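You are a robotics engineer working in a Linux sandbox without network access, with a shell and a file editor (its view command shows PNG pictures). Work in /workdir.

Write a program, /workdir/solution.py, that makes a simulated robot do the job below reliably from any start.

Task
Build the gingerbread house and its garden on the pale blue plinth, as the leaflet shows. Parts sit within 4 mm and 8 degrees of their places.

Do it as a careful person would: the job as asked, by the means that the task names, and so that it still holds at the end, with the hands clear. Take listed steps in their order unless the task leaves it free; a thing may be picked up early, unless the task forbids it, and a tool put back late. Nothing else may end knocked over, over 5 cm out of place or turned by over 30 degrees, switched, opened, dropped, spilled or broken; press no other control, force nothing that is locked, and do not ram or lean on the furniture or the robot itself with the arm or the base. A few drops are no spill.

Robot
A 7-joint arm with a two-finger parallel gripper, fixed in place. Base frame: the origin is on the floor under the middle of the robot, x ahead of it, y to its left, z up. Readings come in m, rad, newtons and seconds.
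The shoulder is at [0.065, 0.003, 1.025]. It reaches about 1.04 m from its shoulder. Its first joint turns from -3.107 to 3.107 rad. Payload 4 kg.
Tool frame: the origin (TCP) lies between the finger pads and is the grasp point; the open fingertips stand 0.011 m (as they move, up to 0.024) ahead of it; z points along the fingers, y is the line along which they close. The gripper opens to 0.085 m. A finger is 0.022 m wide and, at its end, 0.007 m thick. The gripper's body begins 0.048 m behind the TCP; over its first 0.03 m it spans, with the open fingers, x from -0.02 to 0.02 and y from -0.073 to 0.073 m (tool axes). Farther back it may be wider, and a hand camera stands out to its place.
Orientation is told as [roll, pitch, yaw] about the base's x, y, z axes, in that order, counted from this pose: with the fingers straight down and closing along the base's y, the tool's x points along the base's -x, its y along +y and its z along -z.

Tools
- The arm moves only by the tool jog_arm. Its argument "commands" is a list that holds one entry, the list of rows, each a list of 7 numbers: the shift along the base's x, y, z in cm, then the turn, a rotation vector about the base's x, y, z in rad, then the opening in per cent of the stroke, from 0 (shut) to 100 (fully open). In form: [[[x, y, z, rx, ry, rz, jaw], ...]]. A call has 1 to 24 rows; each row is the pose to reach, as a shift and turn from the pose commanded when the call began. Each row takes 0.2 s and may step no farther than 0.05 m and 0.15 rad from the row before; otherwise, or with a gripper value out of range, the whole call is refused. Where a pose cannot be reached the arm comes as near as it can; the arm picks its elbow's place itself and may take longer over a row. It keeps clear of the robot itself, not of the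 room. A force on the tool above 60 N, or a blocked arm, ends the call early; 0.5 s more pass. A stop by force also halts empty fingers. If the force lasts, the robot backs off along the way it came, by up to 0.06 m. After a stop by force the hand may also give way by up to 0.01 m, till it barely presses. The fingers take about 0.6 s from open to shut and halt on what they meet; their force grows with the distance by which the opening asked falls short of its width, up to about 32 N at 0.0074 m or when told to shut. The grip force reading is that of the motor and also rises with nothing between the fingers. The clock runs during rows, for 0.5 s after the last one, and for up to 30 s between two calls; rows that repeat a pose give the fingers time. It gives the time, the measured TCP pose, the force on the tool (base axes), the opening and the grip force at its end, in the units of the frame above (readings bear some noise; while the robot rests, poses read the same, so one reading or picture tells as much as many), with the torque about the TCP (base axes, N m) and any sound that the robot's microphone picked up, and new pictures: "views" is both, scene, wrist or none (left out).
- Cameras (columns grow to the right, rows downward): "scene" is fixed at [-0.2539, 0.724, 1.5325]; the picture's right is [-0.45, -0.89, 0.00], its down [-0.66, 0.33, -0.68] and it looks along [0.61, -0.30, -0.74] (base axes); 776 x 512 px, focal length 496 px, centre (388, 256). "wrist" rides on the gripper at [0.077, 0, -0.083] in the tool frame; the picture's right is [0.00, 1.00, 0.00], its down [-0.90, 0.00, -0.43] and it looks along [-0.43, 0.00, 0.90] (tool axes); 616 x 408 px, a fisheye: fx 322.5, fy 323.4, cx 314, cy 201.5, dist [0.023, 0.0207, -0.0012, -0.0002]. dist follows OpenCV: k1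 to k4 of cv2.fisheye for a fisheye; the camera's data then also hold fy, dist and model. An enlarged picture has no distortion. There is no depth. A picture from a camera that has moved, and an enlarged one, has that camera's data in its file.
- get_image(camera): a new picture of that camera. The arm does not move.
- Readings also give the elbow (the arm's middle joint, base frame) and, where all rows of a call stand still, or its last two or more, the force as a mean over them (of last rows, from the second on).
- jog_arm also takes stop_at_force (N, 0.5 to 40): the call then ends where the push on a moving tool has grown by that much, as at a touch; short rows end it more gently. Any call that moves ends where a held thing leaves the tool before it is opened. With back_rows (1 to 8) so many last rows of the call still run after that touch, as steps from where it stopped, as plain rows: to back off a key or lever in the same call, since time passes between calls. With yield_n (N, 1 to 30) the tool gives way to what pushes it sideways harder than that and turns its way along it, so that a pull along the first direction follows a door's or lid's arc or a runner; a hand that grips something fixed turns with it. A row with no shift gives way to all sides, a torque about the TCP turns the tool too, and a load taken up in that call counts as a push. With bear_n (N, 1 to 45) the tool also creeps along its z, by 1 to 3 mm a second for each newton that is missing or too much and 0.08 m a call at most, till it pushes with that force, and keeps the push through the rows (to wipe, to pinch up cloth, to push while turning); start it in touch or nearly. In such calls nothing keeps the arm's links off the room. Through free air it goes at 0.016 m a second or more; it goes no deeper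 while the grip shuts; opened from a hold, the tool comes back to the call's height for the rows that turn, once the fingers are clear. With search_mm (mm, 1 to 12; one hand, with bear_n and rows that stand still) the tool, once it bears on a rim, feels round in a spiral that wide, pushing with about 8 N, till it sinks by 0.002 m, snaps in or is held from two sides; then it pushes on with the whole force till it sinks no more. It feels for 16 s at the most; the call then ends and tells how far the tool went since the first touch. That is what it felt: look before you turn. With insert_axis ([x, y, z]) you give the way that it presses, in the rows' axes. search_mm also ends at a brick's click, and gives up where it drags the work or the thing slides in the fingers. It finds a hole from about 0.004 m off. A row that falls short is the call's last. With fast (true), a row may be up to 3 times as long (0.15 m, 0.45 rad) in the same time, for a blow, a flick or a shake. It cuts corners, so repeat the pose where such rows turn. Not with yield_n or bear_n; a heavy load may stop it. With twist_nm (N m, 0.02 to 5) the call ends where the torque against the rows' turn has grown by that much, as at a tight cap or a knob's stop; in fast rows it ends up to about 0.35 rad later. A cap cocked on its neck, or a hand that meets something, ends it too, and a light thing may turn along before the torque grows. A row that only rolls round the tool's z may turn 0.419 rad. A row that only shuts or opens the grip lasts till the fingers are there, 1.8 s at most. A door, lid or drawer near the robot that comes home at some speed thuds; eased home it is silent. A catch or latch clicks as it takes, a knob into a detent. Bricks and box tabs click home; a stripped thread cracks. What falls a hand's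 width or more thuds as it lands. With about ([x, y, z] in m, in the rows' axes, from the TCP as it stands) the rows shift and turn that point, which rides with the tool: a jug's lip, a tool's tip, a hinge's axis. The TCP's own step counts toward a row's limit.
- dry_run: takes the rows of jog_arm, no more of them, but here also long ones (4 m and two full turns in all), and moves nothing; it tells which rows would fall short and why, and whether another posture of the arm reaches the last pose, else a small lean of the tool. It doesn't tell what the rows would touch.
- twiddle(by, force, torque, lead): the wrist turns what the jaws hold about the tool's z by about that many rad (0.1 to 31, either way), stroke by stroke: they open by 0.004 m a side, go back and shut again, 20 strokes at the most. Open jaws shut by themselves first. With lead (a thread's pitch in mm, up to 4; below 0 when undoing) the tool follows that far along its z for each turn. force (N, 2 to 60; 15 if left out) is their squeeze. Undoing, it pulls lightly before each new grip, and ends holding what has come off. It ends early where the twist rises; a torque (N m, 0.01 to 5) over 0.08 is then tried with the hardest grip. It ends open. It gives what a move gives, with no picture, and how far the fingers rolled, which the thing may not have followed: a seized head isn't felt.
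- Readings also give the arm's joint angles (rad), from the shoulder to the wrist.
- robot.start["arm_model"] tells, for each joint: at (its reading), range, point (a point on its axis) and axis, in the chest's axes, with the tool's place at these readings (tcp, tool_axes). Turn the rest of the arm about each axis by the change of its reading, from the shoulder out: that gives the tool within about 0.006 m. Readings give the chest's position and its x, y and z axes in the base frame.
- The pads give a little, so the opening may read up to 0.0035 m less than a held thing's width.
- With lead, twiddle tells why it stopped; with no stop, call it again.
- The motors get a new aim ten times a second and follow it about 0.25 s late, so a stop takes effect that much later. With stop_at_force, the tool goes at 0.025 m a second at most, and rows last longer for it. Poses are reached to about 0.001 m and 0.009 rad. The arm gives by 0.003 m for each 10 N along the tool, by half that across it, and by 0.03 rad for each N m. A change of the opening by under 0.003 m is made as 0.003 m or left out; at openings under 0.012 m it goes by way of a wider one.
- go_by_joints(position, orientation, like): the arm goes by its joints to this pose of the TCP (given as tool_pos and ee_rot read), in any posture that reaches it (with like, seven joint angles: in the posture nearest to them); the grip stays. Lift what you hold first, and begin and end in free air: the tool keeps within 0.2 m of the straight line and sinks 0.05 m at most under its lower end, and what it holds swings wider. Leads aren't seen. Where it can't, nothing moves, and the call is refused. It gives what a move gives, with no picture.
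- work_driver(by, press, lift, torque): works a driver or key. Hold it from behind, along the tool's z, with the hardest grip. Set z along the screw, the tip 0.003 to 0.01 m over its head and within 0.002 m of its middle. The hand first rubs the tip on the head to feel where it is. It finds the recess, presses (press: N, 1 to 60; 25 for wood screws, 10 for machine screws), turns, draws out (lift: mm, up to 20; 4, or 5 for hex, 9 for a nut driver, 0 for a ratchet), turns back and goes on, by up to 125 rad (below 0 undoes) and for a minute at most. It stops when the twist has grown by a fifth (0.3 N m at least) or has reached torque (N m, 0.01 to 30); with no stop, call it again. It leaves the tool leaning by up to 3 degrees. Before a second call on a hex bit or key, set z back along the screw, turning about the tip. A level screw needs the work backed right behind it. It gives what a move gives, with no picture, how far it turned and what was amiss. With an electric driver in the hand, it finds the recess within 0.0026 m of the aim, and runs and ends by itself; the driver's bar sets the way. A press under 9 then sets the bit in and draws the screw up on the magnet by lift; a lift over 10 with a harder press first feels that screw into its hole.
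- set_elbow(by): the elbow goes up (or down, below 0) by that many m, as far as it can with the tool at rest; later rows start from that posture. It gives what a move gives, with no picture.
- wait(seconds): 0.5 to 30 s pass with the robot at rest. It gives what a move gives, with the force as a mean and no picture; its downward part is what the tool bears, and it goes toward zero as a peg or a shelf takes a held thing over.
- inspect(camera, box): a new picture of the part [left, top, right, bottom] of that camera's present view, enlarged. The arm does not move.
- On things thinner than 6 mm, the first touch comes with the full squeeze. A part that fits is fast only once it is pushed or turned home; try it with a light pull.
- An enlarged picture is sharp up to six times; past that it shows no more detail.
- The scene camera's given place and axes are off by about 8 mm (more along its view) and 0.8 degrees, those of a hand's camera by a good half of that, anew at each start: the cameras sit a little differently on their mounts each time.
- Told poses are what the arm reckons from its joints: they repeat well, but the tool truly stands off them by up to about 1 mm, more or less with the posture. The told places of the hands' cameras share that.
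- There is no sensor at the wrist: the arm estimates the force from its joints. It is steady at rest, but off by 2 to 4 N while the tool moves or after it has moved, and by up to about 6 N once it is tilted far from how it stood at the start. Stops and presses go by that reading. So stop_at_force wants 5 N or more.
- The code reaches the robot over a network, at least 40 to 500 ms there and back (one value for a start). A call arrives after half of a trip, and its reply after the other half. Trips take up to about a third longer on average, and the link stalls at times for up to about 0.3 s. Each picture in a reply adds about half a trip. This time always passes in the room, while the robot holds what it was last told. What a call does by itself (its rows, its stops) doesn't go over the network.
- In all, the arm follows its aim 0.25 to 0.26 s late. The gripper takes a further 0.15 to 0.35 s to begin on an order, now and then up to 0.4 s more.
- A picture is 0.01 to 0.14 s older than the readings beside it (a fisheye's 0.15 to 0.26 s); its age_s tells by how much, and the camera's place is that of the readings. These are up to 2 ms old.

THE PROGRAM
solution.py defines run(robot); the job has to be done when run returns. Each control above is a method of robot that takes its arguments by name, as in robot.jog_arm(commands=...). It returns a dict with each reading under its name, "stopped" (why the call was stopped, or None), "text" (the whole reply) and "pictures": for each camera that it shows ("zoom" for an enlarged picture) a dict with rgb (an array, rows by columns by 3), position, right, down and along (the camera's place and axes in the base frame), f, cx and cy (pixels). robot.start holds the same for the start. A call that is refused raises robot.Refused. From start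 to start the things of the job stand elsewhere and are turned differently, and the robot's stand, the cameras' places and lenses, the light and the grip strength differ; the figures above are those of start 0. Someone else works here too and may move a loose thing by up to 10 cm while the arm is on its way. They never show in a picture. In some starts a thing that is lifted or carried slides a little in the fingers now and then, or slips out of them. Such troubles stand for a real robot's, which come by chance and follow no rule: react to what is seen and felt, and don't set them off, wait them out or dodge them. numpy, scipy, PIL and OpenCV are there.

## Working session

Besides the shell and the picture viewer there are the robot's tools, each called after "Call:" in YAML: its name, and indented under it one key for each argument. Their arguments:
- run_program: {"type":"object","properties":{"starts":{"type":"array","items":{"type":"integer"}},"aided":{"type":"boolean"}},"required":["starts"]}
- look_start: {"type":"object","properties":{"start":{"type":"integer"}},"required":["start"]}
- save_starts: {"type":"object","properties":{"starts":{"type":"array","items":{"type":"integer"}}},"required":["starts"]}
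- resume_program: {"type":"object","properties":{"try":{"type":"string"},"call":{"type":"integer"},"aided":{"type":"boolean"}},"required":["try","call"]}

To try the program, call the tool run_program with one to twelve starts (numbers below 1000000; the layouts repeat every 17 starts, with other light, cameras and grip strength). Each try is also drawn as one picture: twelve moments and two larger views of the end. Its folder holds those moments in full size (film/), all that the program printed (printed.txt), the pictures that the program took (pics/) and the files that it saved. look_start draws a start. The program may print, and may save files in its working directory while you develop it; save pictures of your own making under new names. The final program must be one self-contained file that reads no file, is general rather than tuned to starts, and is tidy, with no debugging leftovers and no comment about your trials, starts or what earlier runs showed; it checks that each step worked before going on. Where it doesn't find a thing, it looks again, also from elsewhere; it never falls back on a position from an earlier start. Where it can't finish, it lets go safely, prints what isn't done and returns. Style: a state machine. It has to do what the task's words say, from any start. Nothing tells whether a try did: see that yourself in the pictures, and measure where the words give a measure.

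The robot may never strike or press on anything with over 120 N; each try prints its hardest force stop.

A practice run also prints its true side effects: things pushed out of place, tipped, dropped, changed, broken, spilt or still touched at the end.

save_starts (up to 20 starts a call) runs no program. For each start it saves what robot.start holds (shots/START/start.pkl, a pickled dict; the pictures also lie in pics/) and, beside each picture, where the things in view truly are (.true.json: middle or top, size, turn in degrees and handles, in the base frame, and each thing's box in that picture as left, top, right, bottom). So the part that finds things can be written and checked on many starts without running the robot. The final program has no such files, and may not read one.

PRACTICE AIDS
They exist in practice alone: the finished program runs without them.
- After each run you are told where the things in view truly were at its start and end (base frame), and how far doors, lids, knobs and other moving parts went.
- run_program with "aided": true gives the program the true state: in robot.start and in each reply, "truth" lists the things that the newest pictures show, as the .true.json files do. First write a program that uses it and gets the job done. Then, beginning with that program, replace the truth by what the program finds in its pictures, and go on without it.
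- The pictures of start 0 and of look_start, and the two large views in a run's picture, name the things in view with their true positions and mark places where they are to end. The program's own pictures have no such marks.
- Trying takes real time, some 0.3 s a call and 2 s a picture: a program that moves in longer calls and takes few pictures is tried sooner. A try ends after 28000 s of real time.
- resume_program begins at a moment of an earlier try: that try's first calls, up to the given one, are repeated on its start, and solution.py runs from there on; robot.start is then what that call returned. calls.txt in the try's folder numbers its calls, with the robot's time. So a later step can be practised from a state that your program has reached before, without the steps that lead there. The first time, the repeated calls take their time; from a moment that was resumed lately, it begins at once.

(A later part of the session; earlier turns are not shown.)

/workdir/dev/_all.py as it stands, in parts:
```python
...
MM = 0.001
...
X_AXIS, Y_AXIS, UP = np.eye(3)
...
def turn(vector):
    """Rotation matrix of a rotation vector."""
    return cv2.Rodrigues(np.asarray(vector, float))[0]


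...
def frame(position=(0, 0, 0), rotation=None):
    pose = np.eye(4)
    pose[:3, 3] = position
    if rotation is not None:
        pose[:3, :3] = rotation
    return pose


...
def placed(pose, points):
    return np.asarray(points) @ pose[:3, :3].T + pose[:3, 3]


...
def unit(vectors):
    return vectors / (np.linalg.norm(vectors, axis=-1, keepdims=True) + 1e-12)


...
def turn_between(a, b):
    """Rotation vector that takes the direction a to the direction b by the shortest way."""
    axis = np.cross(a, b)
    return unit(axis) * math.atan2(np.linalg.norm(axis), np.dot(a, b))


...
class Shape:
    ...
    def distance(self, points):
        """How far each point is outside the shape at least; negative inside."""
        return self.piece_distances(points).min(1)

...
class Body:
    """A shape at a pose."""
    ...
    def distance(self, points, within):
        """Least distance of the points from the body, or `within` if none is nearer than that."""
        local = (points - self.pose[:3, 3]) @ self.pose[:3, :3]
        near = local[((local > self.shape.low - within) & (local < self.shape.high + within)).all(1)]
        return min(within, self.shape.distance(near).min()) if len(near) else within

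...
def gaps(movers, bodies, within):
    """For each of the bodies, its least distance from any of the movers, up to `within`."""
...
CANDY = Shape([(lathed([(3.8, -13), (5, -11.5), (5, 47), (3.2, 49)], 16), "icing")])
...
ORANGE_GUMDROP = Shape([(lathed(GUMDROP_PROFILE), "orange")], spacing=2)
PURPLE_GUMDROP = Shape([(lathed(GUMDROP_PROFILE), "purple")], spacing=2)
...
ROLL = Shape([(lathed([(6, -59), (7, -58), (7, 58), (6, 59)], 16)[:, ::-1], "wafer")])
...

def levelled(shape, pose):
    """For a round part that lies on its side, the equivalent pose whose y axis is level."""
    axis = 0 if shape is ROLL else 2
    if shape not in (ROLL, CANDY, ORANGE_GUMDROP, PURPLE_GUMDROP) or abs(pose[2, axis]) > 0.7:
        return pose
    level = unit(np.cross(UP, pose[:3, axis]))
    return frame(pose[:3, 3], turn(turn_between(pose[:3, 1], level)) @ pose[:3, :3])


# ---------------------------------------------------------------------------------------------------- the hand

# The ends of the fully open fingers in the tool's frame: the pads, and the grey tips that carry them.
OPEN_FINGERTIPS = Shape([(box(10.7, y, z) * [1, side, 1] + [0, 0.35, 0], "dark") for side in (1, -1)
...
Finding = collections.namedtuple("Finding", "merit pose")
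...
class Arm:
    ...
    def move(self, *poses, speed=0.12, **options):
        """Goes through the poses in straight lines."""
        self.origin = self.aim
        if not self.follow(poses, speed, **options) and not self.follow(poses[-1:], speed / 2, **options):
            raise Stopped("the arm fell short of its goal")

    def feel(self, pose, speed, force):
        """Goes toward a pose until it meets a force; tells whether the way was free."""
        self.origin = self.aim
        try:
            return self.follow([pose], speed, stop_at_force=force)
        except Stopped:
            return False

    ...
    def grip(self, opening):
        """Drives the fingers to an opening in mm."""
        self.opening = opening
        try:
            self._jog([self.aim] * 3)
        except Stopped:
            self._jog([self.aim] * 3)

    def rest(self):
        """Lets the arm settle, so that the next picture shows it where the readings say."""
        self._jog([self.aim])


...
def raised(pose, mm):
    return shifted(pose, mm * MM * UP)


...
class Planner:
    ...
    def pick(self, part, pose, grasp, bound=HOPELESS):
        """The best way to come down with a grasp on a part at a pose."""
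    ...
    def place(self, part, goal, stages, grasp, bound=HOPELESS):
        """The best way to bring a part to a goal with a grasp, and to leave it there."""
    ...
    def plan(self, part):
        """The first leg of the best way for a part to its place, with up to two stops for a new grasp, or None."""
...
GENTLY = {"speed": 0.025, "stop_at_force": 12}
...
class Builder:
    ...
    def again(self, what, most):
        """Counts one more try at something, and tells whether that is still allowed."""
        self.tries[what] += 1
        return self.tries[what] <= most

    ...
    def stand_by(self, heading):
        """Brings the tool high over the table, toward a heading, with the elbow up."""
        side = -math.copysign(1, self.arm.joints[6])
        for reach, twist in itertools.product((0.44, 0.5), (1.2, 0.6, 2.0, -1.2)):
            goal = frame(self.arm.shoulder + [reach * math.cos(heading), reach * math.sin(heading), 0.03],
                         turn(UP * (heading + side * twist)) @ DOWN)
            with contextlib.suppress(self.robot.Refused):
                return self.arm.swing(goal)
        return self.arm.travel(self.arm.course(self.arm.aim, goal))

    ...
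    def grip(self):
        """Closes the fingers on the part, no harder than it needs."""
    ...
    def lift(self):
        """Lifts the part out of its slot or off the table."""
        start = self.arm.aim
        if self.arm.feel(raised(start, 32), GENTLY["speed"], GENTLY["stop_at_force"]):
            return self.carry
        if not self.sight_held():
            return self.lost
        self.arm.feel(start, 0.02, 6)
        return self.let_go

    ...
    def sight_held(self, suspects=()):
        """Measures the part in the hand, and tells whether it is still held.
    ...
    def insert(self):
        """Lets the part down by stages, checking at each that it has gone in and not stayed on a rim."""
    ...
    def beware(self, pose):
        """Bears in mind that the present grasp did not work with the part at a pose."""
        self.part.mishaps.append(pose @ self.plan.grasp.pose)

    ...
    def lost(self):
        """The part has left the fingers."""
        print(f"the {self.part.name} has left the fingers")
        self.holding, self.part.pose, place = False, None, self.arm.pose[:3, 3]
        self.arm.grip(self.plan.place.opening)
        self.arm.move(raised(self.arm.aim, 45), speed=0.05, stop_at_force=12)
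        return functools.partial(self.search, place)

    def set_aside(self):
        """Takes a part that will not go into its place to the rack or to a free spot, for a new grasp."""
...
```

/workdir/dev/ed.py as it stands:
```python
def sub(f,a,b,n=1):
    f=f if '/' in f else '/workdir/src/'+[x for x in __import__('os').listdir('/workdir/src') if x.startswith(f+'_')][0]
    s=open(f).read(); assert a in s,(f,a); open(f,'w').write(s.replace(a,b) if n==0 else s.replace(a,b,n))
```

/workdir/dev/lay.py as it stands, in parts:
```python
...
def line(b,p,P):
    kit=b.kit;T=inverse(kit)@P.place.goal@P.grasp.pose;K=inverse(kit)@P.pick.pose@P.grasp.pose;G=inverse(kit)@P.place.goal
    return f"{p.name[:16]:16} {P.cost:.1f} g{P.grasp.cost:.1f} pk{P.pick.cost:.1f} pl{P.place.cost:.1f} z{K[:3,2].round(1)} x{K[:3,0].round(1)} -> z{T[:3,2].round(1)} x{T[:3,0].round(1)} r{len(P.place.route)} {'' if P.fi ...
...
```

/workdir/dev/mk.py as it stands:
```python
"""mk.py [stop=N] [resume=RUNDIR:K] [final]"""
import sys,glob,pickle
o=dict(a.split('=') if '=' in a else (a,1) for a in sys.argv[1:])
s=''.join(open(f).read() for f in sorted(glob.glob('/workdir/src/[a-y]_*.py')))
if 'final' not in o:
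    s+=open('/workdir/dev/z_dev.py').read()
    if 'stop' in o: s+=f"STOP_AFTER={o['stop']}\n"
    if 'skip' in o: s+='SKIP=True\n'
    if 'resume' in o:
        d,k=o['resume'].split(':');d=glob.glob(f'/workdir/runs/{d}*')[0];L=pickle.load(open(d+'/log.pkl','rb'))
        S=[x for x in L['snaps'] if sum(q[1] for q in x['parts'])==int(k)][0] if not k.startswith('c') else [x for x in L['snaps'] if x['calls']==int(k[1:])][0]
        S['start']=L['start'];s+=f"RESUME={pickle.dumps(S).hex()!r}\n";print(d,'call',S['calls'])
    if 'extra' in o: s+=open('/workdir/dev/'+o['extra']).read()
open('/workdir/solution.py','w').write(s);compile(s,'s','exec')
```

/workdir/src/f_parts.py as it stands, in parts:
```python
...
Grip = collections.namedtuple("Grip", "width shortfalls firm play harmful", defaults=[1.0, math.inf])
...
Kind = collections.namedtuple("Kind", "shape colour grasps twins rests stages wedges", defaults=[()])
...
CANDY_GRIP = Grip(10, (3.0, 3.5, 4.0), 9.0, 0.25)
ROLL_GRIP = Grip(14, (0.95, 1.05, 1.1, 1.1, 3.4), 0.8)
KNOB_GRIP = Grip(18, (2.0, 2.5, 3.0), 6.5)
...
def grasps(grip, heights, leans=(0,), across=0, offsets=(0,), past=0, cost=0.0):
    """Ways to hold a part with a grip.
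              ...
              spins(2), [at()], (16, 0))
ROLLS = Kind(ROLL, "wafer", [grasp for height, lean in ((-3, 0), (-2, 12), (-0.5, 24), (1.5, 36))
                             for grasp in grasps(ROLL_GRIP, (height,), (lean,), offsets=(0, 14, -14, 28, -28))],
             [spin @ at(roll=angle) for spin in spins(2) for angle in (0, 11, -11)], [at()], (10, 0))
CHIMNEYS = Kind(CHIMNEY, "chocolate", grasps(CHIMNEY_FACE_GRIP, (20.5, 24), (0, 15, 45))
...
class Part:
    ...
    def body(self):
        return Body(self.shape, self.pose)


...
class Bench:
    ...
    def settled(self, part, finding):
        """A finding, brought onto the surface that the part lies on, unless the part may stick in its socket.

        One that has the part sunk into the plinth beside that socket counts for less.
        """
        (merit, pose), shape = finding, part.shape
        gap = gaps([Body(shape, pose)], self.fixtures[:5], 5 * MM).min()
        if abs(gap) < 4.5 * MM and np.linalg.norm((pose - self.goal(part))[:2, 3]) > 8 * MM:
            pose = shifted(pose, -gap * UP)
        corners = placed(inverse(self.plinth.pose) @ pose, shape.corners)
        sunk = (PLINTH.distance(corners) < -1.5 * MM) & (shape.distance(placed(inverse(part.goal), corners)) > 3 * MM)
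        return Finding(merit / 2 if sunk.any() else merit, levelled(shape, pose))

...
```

```bash
cd /workdir && python - <<'E'
import sys;sys.path.insert(0,'dev')
from ed import sub
sub('b','''def levelled(shape, pose):
    """For a round part that lies on its side, the equivalent pose whose y axis is level."""
    axis = 0 if shape is ROLL else 2
    if shape not in (ROLL, CANDY, ORANGE_GUMDROP, PURPLE_GUMDROP) or abs(pose[2, axis]) > 0.7:
        return pose
    level = unit(np.cross(UP, pose[:3, axis]))
    return frame(pose[:3, 3], turn(turn_between(pose[:3, 1], level)) @ pose[:3, :3])
''','''def levelled(shape, pose):
    """A part's pose and the points on which it may rest.

    A round part that lies on its side gets the equivalent pose whose y axis is level, and rests on its lowest line.
    """
    axis = 0 if shape is ROLL else 2
    if shape not in (ROLL, CANDY, ORANGE_GUMDROP, PURPLE_GUMDROP) or abs(pose[2, axis]) > 0.7:
        return pose, placed(pose, shape.cloud)
    level, edges = unit(np.cross(UP, pose[:3, axis])), shape.edges[0]
    pose = frame(pose[:3, 3], turn(turn_between(pose[:3, 1], level)) @ pose[:3, :3])
    return pose, placed(pose, edges[np.abs(edges[:, 1]) < 0.1 * MM])
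''')
sub('f','''        (merit, pose), shape = finding, part.shape
        gap = gaps([Body(shape, pose)], self.fixtures[:5], 5 * MM).min()
''','''        shape, (pose, feet) = part.shape, levelled(part.shape, finding.pose)
        gap = min(body.distance(feet, 5 * MM) for body in self.fixtures[:5])
''')
sub('f','return Finding(merit / 2 if sunk.any() else merit, levelled(shape, pose))','return Finding(finding.merit / (2 if sunk.any() else 1), pose)')
sub('f','ROLL_GRIP = Grip(14, (0.95, 1.05, 1.1, 1.1, 3.4), 0.8)','ROLL_GRIP = Grip(14, (0.95, 1.05, 1.1, 1.1, 1.1, 1.15), 0.8)')
sub('f','''ROLLS = Kind(ROLL, "wafer", [grasp for height, lean in ((-3, 0), (-2, 12), (-0.5, 24), (1.5, 36))
                             for grasp in grasps(ROLL_GRIP, (height,), (lean,), offsets=(0, 14, -14, 28, -28))],
''','''ROLLS = Kind(ROLL, "wafer", [grasp for heights, lean in (((-3, -2.2), 0), ((-2,), 12), ((-0.5,), 24), ((1.5,), 36))
                             for grasp in grasps(ROLL_GRIP, heights, (lean,), offsets=(0, 14, -14, 28, -28, 36, -36))],
''')
sub('i','''        start = self.arm.aim
        if self.arm.feel(raised(start, 32), GENTLY["speed"], GENTLY["stop_at_force"]):
            return self.carry
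        if not self.sight_held():
            return self.lost
''','''        start = self.arm.aim
        free = self.arm.feel(raised(start, 32), GENTLY["speed"], GENTLY["stop_at_force"])
        if (not free or self.arm.squeeze < 0.4) and not self.sight_held():
            return self.lost
        if free:
            return self.carry
''')
sub('i','''        self.holding, self.part.pose, place = False, None, self.arm.pose[:3, 3]
        self.arm.grip(self.plan.place.opening)
        self.arm.move(raised(self.arm.aim, 45), speed=0.05, stop_at_force=12)
        return functools.partial(self.search, place)
''','''        self.holding, self.part.pose, place = False, None, self.arm.pose[:3, 3]
        self.beware(self.plan.pick.pose)
        self.arm.grip(self.plan.place.opening)
        self.arm.move(raised(self.arm.aim, 45), speed=0.05, stop_at_force=12)
        return functools.partial(self.search, place) if self.again("loss", 2) else self.choose
''')
sub('i','''        """Brings the tool high over the table, toward a heading, with the elbow up."""
        side = -math.copysign(1, self.arm.joints[6])
        for reach, twist in itertools.product((0.44, 0.5), (1.2, 0.6, 2.0, -1.2)):
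''','''        """Brings the tool high over the table with the elbow up, toward a heading but clear of the robot's mast."""
        side, wish = -math.copysign(1, self.arm.joints[6]), np.clip(heading, -1.2, 1.2)
        for heading, reach, twist in itertools.product((wish, wish / 2), (0.44, 0.5), (1.2, 0.6, 2.0, -1.2)):
''')
E
sed -n '/def settled/,/def at_rest/p' src/f_parts.py; python dev/mk.py resume=048_start118:6 stop=7
```

```text
    def settled(self, part, finding):
        """A finding, brought onto the surface that the part lies on, unless the part may stick in its socket.

        One that has the part sunk into the plinth beside that socket counts for less.
        """
        shape, (pose, feet) = part.shape, levelled(part.shape, finding.pose)
        gap = min(body.distance(feet, 5 * MM) for body in self.fixtures[:5])
        if abs(gap) < 4.5 * MM and np.linalg.norm((pose - self.goal(part))[:2, 3]) > 8 * MM:
            pose = shifted(pose, -gap * UP)
        corners = placed(inverse(self.plinth.pose) @ pose, shape.corners)
        sunk = (PLINTH.distance(corners) < -1.5 * MM) & (shape.distance(placed(inverse(part.goal), corners)) > 3 * MM)
        return Finding(finding.merit / (2 if sunk.any() else 1), pose)

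    def at_rest(self, part, views, place):
/workdir/runs/048_start118 call 338
```

```bash
cd /workdir && grep -n levelled src/*.py && wc -l src/*.py solution.py && cat dev/mk.py
```

```text
src/b_kit.py:72:def levelled(shape, pose):
src/f_parts.py:221:        shape, (pose, feet) = part.shape, levelled(part.shape, finding.pose)
   269 src/a_geometry.py
   121 src/b_kit.py
   349 src/c_vision.py
   218 src/e_arm.py
   274 src/f_parts.py
   229 src/h_plan.py
   510 src/i_builder.py
  2092 solution.py
  4062 total
"""mk.py [stop=N] [resume=RUNDIR:K] [final]"""
import sys,glob,pickle
o=dict(a.split('=') if '=' in a else (a,1) for a in sys.argv[1:])
s=''.join(open(f).read() for f in sorted(glob.glob('/workdir/src/[a-y]_*.py')))
if 'final' not in o:
    s+=open('/workdir/dev/z_dev.py').read()
    if 'stop' in o: s+=f"STOP_AFTER={o['stop']}\n"
    if 'skip' in o: s+='SKIP=True\n'
    if 'resume' in o:
        d,k=o['resume'].split(':');d=glob.glob(f'/workdir/runs/{d}*')[0];L=pickle.load(open(d+'/log.pkl','rb'))
        S=[x for x in L['snaps'] if sum(q[1] for q in x['parts'])==int(k)][0] if not k.startswith('c') else [x for x in L['snaps'] if x['calls']==int(k[1:])][0]
        S['start']=L['start'];s+=f"RESUME={pickle.dumps(S).hex()!r}\n";print(d,'call',S['calls'])
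    if 'extra' in o: s+=open('/workdir/dev/'+o['extra']).read()
open('/workdir/solution.py','w').write(s);compile(s,'s','exec')
```

Call:
resume_program:
  try: "runs/048_start118"
  call: 338

```text
start 118: the program ran to its end; ended at 595 s after 38 calls; force stops 0; side effects: none; picture: runs/049_start118/film.png
truly, at the start (base frame, m): candy stick middle [-0.007, 0.629, 0.76], turned -45.0 degrees; window gable middle [0.244, 0.675, 0.781], turned -45.0 degrees; side wall middle [0.156, 0.764, 0.762], turned -45.0 degrees; side wall middle [0.124, 0.732, 0.762], turned -45.0 degrees; chocolate chimney middle [0.327, 0.209, 0.742], turned 75.0 degrees; door gable middle [0.212, 0.643, 0.781], turned -45.0 degrees; dark tree half middle [0.085, 0.707, 0.76], turned -45.0 degrees; dark tree half middle [0.145, 0.647, 0.76], turned -45.0 degrees; biscuit door middle [0.205, 0.587, 0.755], turned -45.0 degrees; gingerbread figure middle [0.173, 0.555, 0.763], turned -45.0 degrees; wafer fence middle [0.053, 0.675, 0.749], turned -45.0 degrees; wafer fence middle [0.113, 0.615, 0.749], turned -45.0 degrees; light tree half middle [0.396, 0.212, 0.759], turned -45.0 degrees; roof panel middle [0.541, 0.282, 0.736], turned 74.0 degrees; gumdrop middle [0.033, 0.524, 0.74], turned 139.0 degrees; light tree half middle [0.456, 0.152, 0.759], turned -45.0 degrees
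truly, at the end (base frame, m): candy stick middle [-0.007, 0.629, 0.76], turned -45.0 degrees; window gable middle [0.393, 0.492, 0.782], turned -45.0 degrees; side wall middle [0.328, 0.492, 0.763], turned -135.0 degrees; side wall middle [0.393, 0.427, 0.763], turned -135.0 degrees; chocolate chimney middle [0.327, 0.209, 0.742], turned 75.0 degrees; door gable middle [0.326, 0.425, 0.783], turned -45.0 degrees; dark tree half middle [0.085, 0.707, 0.76], turned -45.0 degrees; dark tree half middle [0.145, 0.647, 0.76], turned -45.0 degrees; biscuit door middle [0.205, 0.587, 0.755], turned -45.0 degrees; gingerbread figure middle [0.173, 0.555, 0.763], turned -45.0 degrees; wafer fence middle [0.053, 0.675, 0.749], turned -45.0 degrees; wafer fence middle [0.113, 0.615, 0.749], turned -45.0 degrees; light tree half middle [0.396, 0.212, 0.759], turned -45.0 degrees; roof panel middle [0.338, 0.485, 0.824], turned -45.0 degrees; gumdrop middle [0.033, 0.524, 0.74], turned 139.0 degrees; light tree half middle [0.456, 0.152, 0.759], turned -45.0 degrees
not done: chimney, right dark tree half, left dark tree half, left light tree half, right light tree half, door, figure, orange gumdrop, purple gumdrop, right candy stick, left candy stick, right fence, left fence
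```

```bash
cd /workdir && cat runs/049_start118/log.txt | tail -60; cat runs/049_start118/printed.txt | tail -20
```

```text
[338 t0 c1] choose  w27.1 g0.1 F[-1. -0.  3.] 
[338 t0 c1] examine ridge roll w27.1 g0.1 F[-1. -0.  3.] 
   fit0 examine ROLL m0.46 d[-1.1 -0.9  2.3][-0.3 -0.3 -0.2]
   at_rest ridge roll m0.47 [-176. -401.  -16.] up[-0.  0.  1.] x[ 0. -1. -0.]
   seatings ridge roll 0.00+ [0. 0. 0.][0. 0. 0.]
[344 t533 c2] reach ridge roll w27.1 g0.1 F[-2. -1.  1.] 
   fit1 sight_part ROLL m0.42 d[-0.   0.5  0.2][0.  0.1 0. ]
[349 t560 c20] grip  w27.1 g0.1 F[-1. -0.  3.] plan 4.3 g1.6 pk0.6 z[ 0.  0. -1.] x[-0.  1.  0.] -> z[ 0. -0. -1.] x[ 1. -0. -0.] r2 True
   fit2 sight_part ROLL m0.39 d[ 0.  -0.  -0.1][ 0.1  0.9 -0.1]
   ask 13.1 -> 13.6/1.0
[352 t563 c20] lift  w13.6 g1.0 F[-1.  0.  3.] 
[353 t566 c20] carry  w13.6 g0.5 F[-1. -0.  2.] 
[354 t570 c21] approach  w13.6 g1.3 F[-0.  0.  3.] 
   fit3 sight_held PLINTH q0.72 d[ 0.  -0.1  0.5][ 0. -0.  0.]
   fit4 sight_held ROLL m0.57 d[0.7 0.5 1.6][ 0.1 -1.8 -0.3]
[360 t576 c21] align  w13.6 g0.9 F[0. 0. 2.] off[ 1.1 -0.2 36.3][ 0.  -1.8 -0.2] done=False
   fit5 sight_held PLINTH q0.77 d[ 0.  -0.1  0.4][-0. -0.  0.]
   fit6 sight_held ROLL m0.61 d[1.  0.5 0.9][ 0.1 -1.8 -0.3]
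[364 t577 c22] insert  w13.6 g1.0 F[0. 0. 2.] off[0.2 0.4 9.4][-0.  -0.1 -0.2] done=False
   fit7 sight_held PLINTH q0.76 d[ 0.1 -0.3  0.4][-0. -0.  0.]
   fit8 sight_held ROLL m0.55 d[0.7 0.5 1. ][-0.  -2.  -0.3]
[370 t584 c23] release  w13.6 g0.8 F[-2.  0.  3.] off[-0.1  0.2  2.4][-0.1 -0.2 -0.2] done=False
[372 t590 c23] check  w23.7 g0.0 F[-1.  0.  2.] off[0. 0. 0.][0. 0. 0.] done=False
   fit9 confirm ROLL m0.75 d[0.1 0.  1.3][ 0.8 -0.2 -0.1]
[375 t591 c23] finish  w23.7 g0.0 F[-1.  0.  2.] 
not done: chimney, right dark tree half, left dark tree half, left light tree half, right light tree half, door, figure, orange gumdrop, purple gumdrop, right candy stick, left candy stick, right fence, left fence
```

View /workdir/runs/049_start118/film.png

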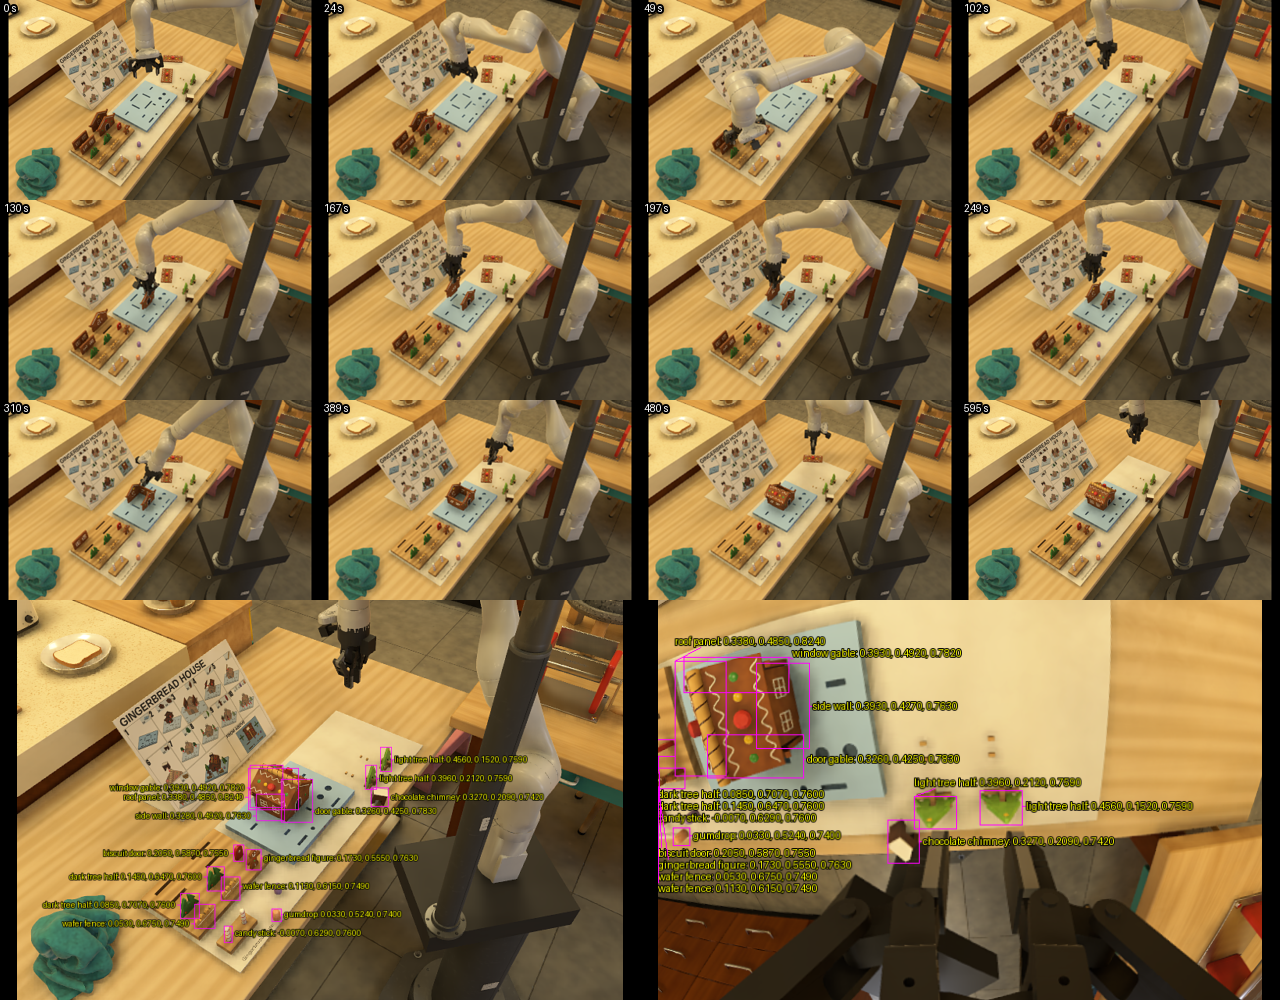

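```bash
cd /workdir && cat src/a_geometry.py src/b_kit.py
```

```text
"""Builds the gingerbread house and its garden on the plinth, step by step as the leaflet shows.

The kit's parts are described by their shapes.  Each is found by fitting its shape to the pictures, gripped just
hard enough to carry it, measured again in the hand above its place, let down, and checked.  `Builder` is the state
machine that does this; everything before it is geometry, vision and arm handling.

Poses are 4 x 4 matrices in the base frame, in metres.  Shapes are written down in millimetres.
"""
import collections
import contextlib
import copy
import functools
import itertools
import math

import cv2
import numpy as np
from scipy.interpolate import interp1d
from scipy.ndimage import gaussian_filter1d
from scipy.optimize import least_squares
from scipy.spatial import ConvexHull
from scipy.spatial.transform import Rotation, Slerp

MM = 0.001
DEG = math.pi / 180
X_AXIS, Y_AXIS, UP = np.eye(3)


# ---------------------------------------------------------------------------------------------------- geometry

def turn(vector):
    """Rotation matrix of a rotation vector."""
    return cv2.Rodrigues(np.asarray(vector, float))[0]


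def turn_of(matrix):
    """Rotation vector of a rotation matrix."""
    return Rotation.from_matrix(matrix).as_rotvec()


def frame(position=(0, 0, 0), rotation=None):
    pose = np.eye(4)
    pose[:3, 3] = position
    if rotation is not None:
        pose[:3, :3] = rotation
    return pose


def at(x=0, y=0, z=0, yaw=0, pitch=0, roll=0):
    """Pose from millimetres and degrees."""
    rotation = turn(UP * yaw * DEG) @ turn(Y_AXIS * pitch * DEG) @ turn(X_AXIS * roll * DEG)
    return frame(np.array([x, y, z]) * MM, rotation)


def inverse(pose):
    return frame(-pose[:3, :3].T @ pose[:3, 3], pose[:3, :3].T)


def placed(pose, points):
    return np.asarray(points) @ pose[:3, :3].T + pose[:3, 3]


def shifted(pose, shift):
    return frame(pose[:3, 3] + shift, pose[:3, :3])


def motion(six):
    """Pose of a small motion: three shifts, then a rotation vector."""
    return frame(six[:3], turn(six[3:]))


def motion_of(pose):
    return np.r_[pose[:3, 3], turn_of(pose[:3, :3])]


def between(start, end, share):
    return start @ motion(share * motion_of(inverse(start) @ end))


def unit(vectors):
    return vectors / (np.linalg.norm(vectors, axis=-1, keepdims=True) + 1e-12)


def wrapped(angle):
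    return (angle + math.pi) % (2 * math.pi) - math.pi


def turn_between(a, b):
    """Rotation vector that takes the direction a to the direction b by the shortest way."""
    axis = np.cross(a, b)
    return unit(axis) * math.atan2(np.linalg.norm(axis), np.dot(a, b))


def box(x, y, z):
    """Corners of a box; a single number stands for the range from minus to plus that number."""
    return np.array(list(itertools.product(*[(-r, r) if np.isscalar(r) else r for r in (x, y, z)])), float)


def circle(x, y, radius, sides=24):
    angles = np.arange(sides) * 2 * math.pi / sides
    return np.c_[x + radius * np.cos(angles), y + radius * np.sin(angles)]


def rectangle(x, y, length, width):
    return np.array([[-1, -1], [1, -1], [1, 1], [-1, 1]]) * [length / 2, width / 2] + [x, y]


def stroke(start, end, width):
    start, end = np.array(start, float), np.array(end, float)
    side = unit(end - start)[::-1] * [-width / 2, width / 2]
    return np.array([start - side, end - side, end + side, start + side])


def mirrored(outline):
    return [(-a, b) for a, b in outline]


def slab(outline, thickness):
    """Corners of a plate whose outline lies in the x-z plane."""
    return np.array([(x, y, z) for x, z in outline for y in (-thickness / 2, thickness / 2)], float)


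def lathed(profile, sides=24):
    """Corners of a body of revolution about z, from (radius, height) pairs."""
    return np.vstack([np.c_[circle(0, 0, r, sides), np.full(sides, z)] for r, z in profile])


def farthest_shift(shape, before, after):
    """How far any corner of a shape is moved from one pose to another."""
    return np.linalg.norm(placed(after, shape.corners) - placed(before, shape.corners), axis=1).max()


class Shape:
    """A rigid thing: convex pieces with their colours, and marks (outlines on its faces).

    It keeps samples of its edges, for fitting to pictures, and of its skin, for colour and clearance tests.
    """

    def __init__(self, pieces, marks=(), rounding=0.0, spacing=2.5):
        self.rounding, self.spacing = rounding * MM, spacing * MM
        self.hulls = [ConvexHull(np.asarray(corners, float) * MM) for corners, _ in pieces]
        self.colours, self.marks = [colour for _, colour in pieces], marks
        faces = [hull.equations[np.unique(hull.equations.round(6), axis=0, return_index=True)[1]]
                 for hull in self.hulls]
        self.planes = np.vstack(faces)
        self.first_plane = np.cumsum([0] + [len(f) for f in faces[:-1]])
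        self.corners = np.vstack([hull.points[hull.vertices] for hull in self.hulls])
        self.low, self.high = self.corners.min(0), self.corners.max(0)
        self.middle = (self.low + self.high) / 2
        self.radius = np.linalg.norm(self.corners - self.middle, axis=1).max()

    def piece_distances(self, points):
        return np.maximum.reduceat(points @ self.planes[:, :3].T + self.planes[:, 3], self.first_plane, axis=1)

    def distance(self, points):
        """How far each point is outside the shape at least; negative inside."""
        return self.piece_distances(points).min(1)

    def hides(self, points, eye):
        """Whether the shape stands between each point and the eye."""
        ray = eye - points
        offset = points @ self.planes[:, :3].T + self.planes[:, 3] + 0.15 * MM
        rate = ray @ self.planes[:, :3].T
        crossing = -offset / np.where(np.abs(rate) < 1e-12, 1e-12, rate)
        enter = np.maximum.reduceat(np.where(rate <= -1e-12, crossing, 0.0), self.first_plane, axis=1)
        leave = np.minimum.reduceat(np.where(rate > -1e-12, crossing, 1.0), self.first_plane, axis=1)
        return (np.maximum(enter, 0) < np.minimum(leave, 1)).any(1)

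    def _bare(self, points, piece):
        distances = self.piece_distances(points)
        distances[:, piece] = 1
        return distances.min(1) > 0.1 * MM

    def _along(self, start, end):
        length = np.linalg.norm(end - start)
        count = int(min(40, max(1, round(length / self.spacing))))
        return start + np.outer((np.arange(count) + 0.5) / count, end - start), length / count

    def edges(self):
        """Samples of the edges: point, tangent, both faces' normals, outward direction, length and colour."""
        rows = []
        for piece, hull in enumerate(self.hulls):
            for face, neighbours in enumerate(hull.neighbors):
                for other in neighbours[neighbours > face]:
                    first, second = hull.equations[[face, other], :3]
                    start, end = hull.points[np.intersect1d(hull.simplices[face], hull.simplices[other])]
                    if first @ second > 0.9999 or np.linalg.norm(end - start) < 0.9 * MM:
                        continue
                    points, length = self._along(start, end)
                    rows += [(p, unit(end - start), first, second, unit(first + second), length, self.colours[piece])
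                             for p in points[self._bare(points, piece)]]
        for plane, outline, colour in self.marks:
            corners = placed(plane, np.c_[np.asarray(outline) * MM, np.zeros(len(outline))])
            normal = plane[:3, 2]
            for start, end in zip(corners, np.roll(corners, -1, 0)):
                outward = unit(np.cross(end - start, normal))
                outward *= np.sign(outward @ (start - corners.mean(0)))
                points, length = self._along(start, end)
                rows += [(p, unit(end - start), normal, normal, outward, length, colour) for p in points]
        return [np.array(column) for column in zip(*rows)]

    def skin(self):
        """Evenly spread samples of the surface: point, normal and colour."""
        rng, rows = np.random.default_rng(0), []
        for piece, hull in enumerate(self.hulls):
            triangles = hull.points[hull.simplices]
            areas = np.linalg.norm(np.cross(*(triangles[:, 1:] - triangles[:, :1]).transpose(1, 0, 2)), axis=1)
            count = int(min(3000, hull.area / self.spacing ** 2)) + 1
            face = np.searchsorted(np.cumsum(areas), (np.arange(count) + 0.5) / count * areas.sum())
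            points = np.einsum("nk,nkd->nd", rng.dirichlet([1, 1, 1], count), triangles[face])
            bare = self._bare(points, piece)
            rows += [(p, n, self.colours[piece]) for p, n in zip(points[bare], hull.equations[face[bare], :3])]
        points, normals, colours = (np.array(column) for column in zip(*rows))
        colours = colours.astype("U12")
        for plane, outline, colour in self.marks:
            flat = placed(inverse(plane), points) / MM
            sides = ConvexHull(outline).equations
            colours[(np.abs(flat[:, 2]) < 2) & ((flat[:, :2] @ sides[:, :2].T + sides[:, 2]).max(1) < 0)] = colour
        return points, normals, colours

    def cloud(self):
        """Corners, edges and skin, thinned out for clearance tests."""
        points = np.vstack([self.corners, self.edges[0], self.skin[0]])
        return points[np.unique(np.floor(points / (2 * self.spacing)), axis=0, return_index=True)[1]]


class Body:
    """A shape at a pose."""

    def __init__(self, shape, pose):
        self.shape, self.pose = shape, pose

    @property
    def middle(self):
        return placed(self.pose, self.shape.middle)

    def distance(self, points, within):
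        """Least distance of the points from the body, or `within` if none is nearer than that."""
        local = (points - self.pose[:3, 3]) @ self.pose[:3, :3]
        near = local[((local > self.shape.low - within) & (local < self.shape.high + within)).all(1)]
        return min(within, self.shape.distance(near).min()) if len(near) else within

    def hides(self, points, eye):
        back = inverse(self.pose)
        points, eye = placed(back, points), placed(back, eye)
        rays, middle = unit(points - eye), self.shape.middle - eye
        near = middle @ middle - np.maximum(rays @ middle, 0) ** 2 < self.shape.radius ** 2
        hidden = np.zeros(len(points), bool)
        if near.any():
            hidden[near] = self.shape.hides(points[near], eye)
        return hidden


def gaps(movers, bodies, within):
    """For each of the bodies, its least distance from any of the movers, up to `within`."""
    points = np.vstack([placed(mover.pose, mover.shape.cloud) for mover in movers])
    low, high = points.min(0), points.max(0)
    result = np.full(len(bodies), within)
    for index, body in enumerate(bodies):
        middle = body.middle
        if np.linalg.norm(middle - np.clip(middle, low, high)) < body.shape.radius + within:
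            result[index] = body.distance(points, within)
        if 0 < result[index] < within:
            corners = placed(body.pose, body.shape.corners)
            result[index] = min(mover.distance(corners, result[index]) for mover in movers)
    return result


# ---------------------------------------------------------------------------------------------------- the kit
# The kit's frame lies in the middle of the plinth's top: x to the back, y to the left, z up.
# A plate's own frame lies in the middle of its shoulder line: x along it, y through it, z up.

PLATE = 7.0
TAB_DEPTH = 13.0
MAT_Z, TABLE_Z = -17.0, -23.0
ROOF_SLOPE, RIDGE_Z = 35.0, 92.0
HOUSE_MIDDLE = np.array([30, 0, 0]) * MM


def plate(colour, middle_pieces, side_pieces=(), tab=0, marks=(), side_marks=()):
    """A symmetric plate from the right halves of its middle pieces and from its right-hand pieces."""
    if tab:
        middle_pieces = [*middle_pieces, [(tab, 0), (tab, 1.5 - TAB_DEPTH), (tab - 1.5, -TAB_DEPTH)]]
    outlines = [half + mirrored(half) for half in middle_pieces]
    outlines += [outline for piece in side_pieces for outline in (piece, mirrored(piece))]
    marks = [*marks, *side_marks, *[(mirrored(outline), tint) for outline, tint in side_marks]]
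    faces = [at(y=-PLATE / 2 - 0.7, roll=90), at(y=PLATE / 2 + 0.7, yaw=180, roll=90)]
    return Shape([(slab(outline, PLATE), colour) for outline in outlines],
                 [(face, outline, tint) for face in faces for outline, tint in marks], rounding=0.8)


def gable(marks):
    body = [[(50, 0), (50, 57), (0, RIDGE_Z)]]
    hook = [[(50, 40), (55.7, 45.2), (54.1, 54.1), (50, 57)], [(55.7, 45.2), (64.5, 57.8), (59.3, 61.5), (54.1, 54.1)]]
    return plate("ginger", body, hook, 30, marks, [(stroke((0.6, 86), (46.3, 54), 1.9), "icing")])


def arc(z, radius, first):
    return [(radius * math.cos(a * DEG), z + radius * math.sin(a * DEG)) for a in range(first, 91, 30)]


DOORWAY = [(12, 2)] + arc(29, 12, 0)
DOOR_GABLE = gable([(circle(0, 65.5, 6.6, 12), "red"), (DOORWAY + mirrored(DOORWAY)[-2::-1], "dark")])
WINDOW_GABLE = gable([(circle(0, 65.5, 6.6, 12), "yellow")])
WALL = plate("ginger", [[(42, 0), (42, 54)]], tab=24)
DARK_TREE = plate("fir", [[(27, 0), (14.5, 25)]], [[(3.8, 25), (14.5, 25), (14, 26), (3.8, 26)],
                                                   [(3.8, 26), (21, 26), (8.5, 50), (5.3, 50), (3.8, 46)]], 12)
LIGHT_TREE = plate("lime", [[(21, 26.5), (2, 66)]], [[(5.3, 0), (27, 0), (14, 26.5), (3.8, 26.5), (3.8, 1.5)]])
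FIGURE = plate("ginger", [[(13, 0), (9, 22)], [(9, 22), (9, 34)], [(7, 34), (7, 38)], arc(45, 10, -30)],
               [[(9, 26), (21, 25), (23, 29.5), (21, 34), (9, 34)]], 10)
DOOR = plate("crimson", [[(12, 0)] + arc(28, 12, 0)], tab=8)
FENCE = plate("wafer", [[(27, 0), (27, 16)]],
              [[(x - 4.8, 16), (x + 4.8, 16), (x + 4.8, 22), (x, 27), (x - 4.8, 22)] for x in (7.4, 22.2)], 18,
              [(rectangle(0, 7.5, 50, 1.9), "icing")])
CANDY = Shape([(lathed([(3.8, -13), (5, -11.5), (5, 47), (3.2, 49)], 16), "icing")])
GUMDROP_PROFILE = [(7.8, 0), (9, 1.2), (9, 20.5), (6.6, 26.2), (2.5, 29)]
ORANGE_GUMDROP = Shape([(lathed(GUMDROP_PROFILE), "orange")], spacing=2)
PURPLE_GUMDROP = Shape([(lathed(GUMDROP_PROFILE), "purple")], spacing=2)
PANEL = Shape([(box(59, 31, (0, 6)), "ginger"), (lathed([(9, 6), (9, 17), (6, 20)]), "red")],
              [(at(z=7), circle(x, 0, 4.5, 12), tint)
               for x, tint in ((-42, "fir"), (-22, "yellow"), (22, "yellow"), (42, "fir"))], rounding=0.4)
ROLL = Shape([(lathed([(6, -59), (7, -58), (7, 58), (6, 59)], 16)[:, ::-1], "wafer")])
CHIMNEY_LEG = [(18, 0), (18, 18), (8, 18), (8, 5), (15, 0)]
CHIMNEY = Shape([(box(18, 11, (18, 36)), "chocolate"), (slab(CHIMNEY_LEG, 22), "chocolate"),
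                 (slab(mirrored(CHIMNEY_LEG), 22), "chocolate"), (box(18.5, 11.5, (36, 39)), "icing")],
                rounding=0.4, spacing=2)

SLOTS = [(-16, 0, 7.6, 60.6), (76, 0, 7.6, 60.6), (-40, -18, 16.6, 7.6), (-40, 75, 7.6, 20.6)] + [
    (x, side * y, length, width) for side in (1, -1)
    for x, y, length, width in ((30, 46.5, 48.6, 7.6), (40, 106, 7.6, 24.6), (-86, 75, 7.6, 36.6))]
HOLES = [(-86, 30, 5.35), (-86, -30, 5.35), (-42, -70, 9.5), (-42, -108, 9.5)]
PLINTH = Shape([(box(105, 140, (MAT_Z, 0)), "blue")],
               [(at(), outline, "socket") for outline in
                [rectangle(*slot) for slot in SLOTS] + [circle(*hole, 20) for hole in HOLES]], spacing=3)
LEAFLET_SPACE = Shape([(slab([(0, 0), (170, 290), (300, 290), (300, 0)], 900), "paper")])


def levelled(shape, pose):
    """A part's pose and the points on which it may rest.

    A round part that lies on its side gets the equivalent pose whose y axis is level, and rests on its lowest line.
    """
    axis = 0 if shape is ROLL else 2
    if shape not in (ROLL, CANDY, ORANGE_GUMDROP, PURPLE_GUMDROP) or abs(pose[2, axis]) > 0.7:
        return pose, placed(pose, shape.cloud)
    level, edges = unit(np.cross(UP, pose[:3, axis])), shape.edges[0]
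    pose = frame(pose[:3, 3], turn(turn_between(pose[:3, 1], level)) @ pose[:3, :3])
    return pose, placed(pose, edges[np.abs(edges[:, 1]) < 0.1 * MM])


# ---------------------------------------------------------------------------------------------------- the hand

# The ends of the fully open fingers in the tool's frame: the pads, and the grey tips that carry them.
OPEN_FINGERTIPS = Shape([(box(10.7, y, z) * [1, side, 1] + [0, 0.35, 0], "dark") for side in (1, -1)
                         for y, z in (((42.6, 44), (-28.4, 8.6)), ((44, 49.35), (-28.4, 5.6)))],
                        [(at(10.7, pitch=90), rectangle(11.4, side * 46.7 + 0.35, 34, 5.35), "dark")
                         for side in (1, -1)], spacing=1.5)


def fingertip(opening):
    """How far the fingertips stand ahead of the TCP, in mm, at an opening in mm."""
    return math.sqrt(57.5 ** 2 - (opening / 2 - 5.7) ** 2) - 33.3


@functools.lru_cache(maxsize=None)
def hand(opening, with_wrist=True):
    """The fingers, and the rest of the hand if asked for, in the tool's frame, at an opening in whole mm."""
    def link(outline, half_width):
        return np.array([(x, y, z) for y, z in outline for x in (-half_width, half_width)])

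    def bar(start, end, radius, half_width):
        return link(np.vstack([circle(*start, radius, 8), circle(*end, radius, 8)]), half_width)

    half, tip = opening / 2, fingertip(opening)
    crank = 0.8 * (1 - opening / 85) - 0.12
    knuckle = (30.6 + 31.7 * math.cos(crank), -83.5 + 31.7 * math.sin(crank))
    finger = [box(11, (half, half + 7.3), (tip - 38, tip)),
              link([(half + 7, tip - 4), (half + 12, tip - 6), (half + 14, tip - 38), (half + 7, tip - 38)], 9),
              link([(half + 2, tip - 38), (half + 14, tip - 34), (half + 31, tip - 47), (half + 31, tip - 57),
                    (half + 2, tip - 52)], 13.5),
              bar((half + 7.5, tip - 44.5), (13.2, -77.5), 6.5, 19.5),
              bar((half + 25.5, tip - 51), knuckle, 6.5, 12), bar((30.6, -83.5), knuckle, 7.5, 12.5)]
    fixed = [box(19, 38, (-100, -63)), lathed([(39, -140), (39, -90)], 12), lathed([(47, -330), (43, -135)], 12),
             box((74, 106), 14, (-116, -84)), box((35, 80), 6, (-125, -100)), box((-66, -38), 20, (-135, -80)),
             box((35, 85), 48, (-178, -135))]
    pieces = finger + [piece * [1, -1, 1] for piece in finger] + (fixed if with_wrist else [])
    return Shape([(piece, "dark") for piece in pieces], spacing=4)
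```

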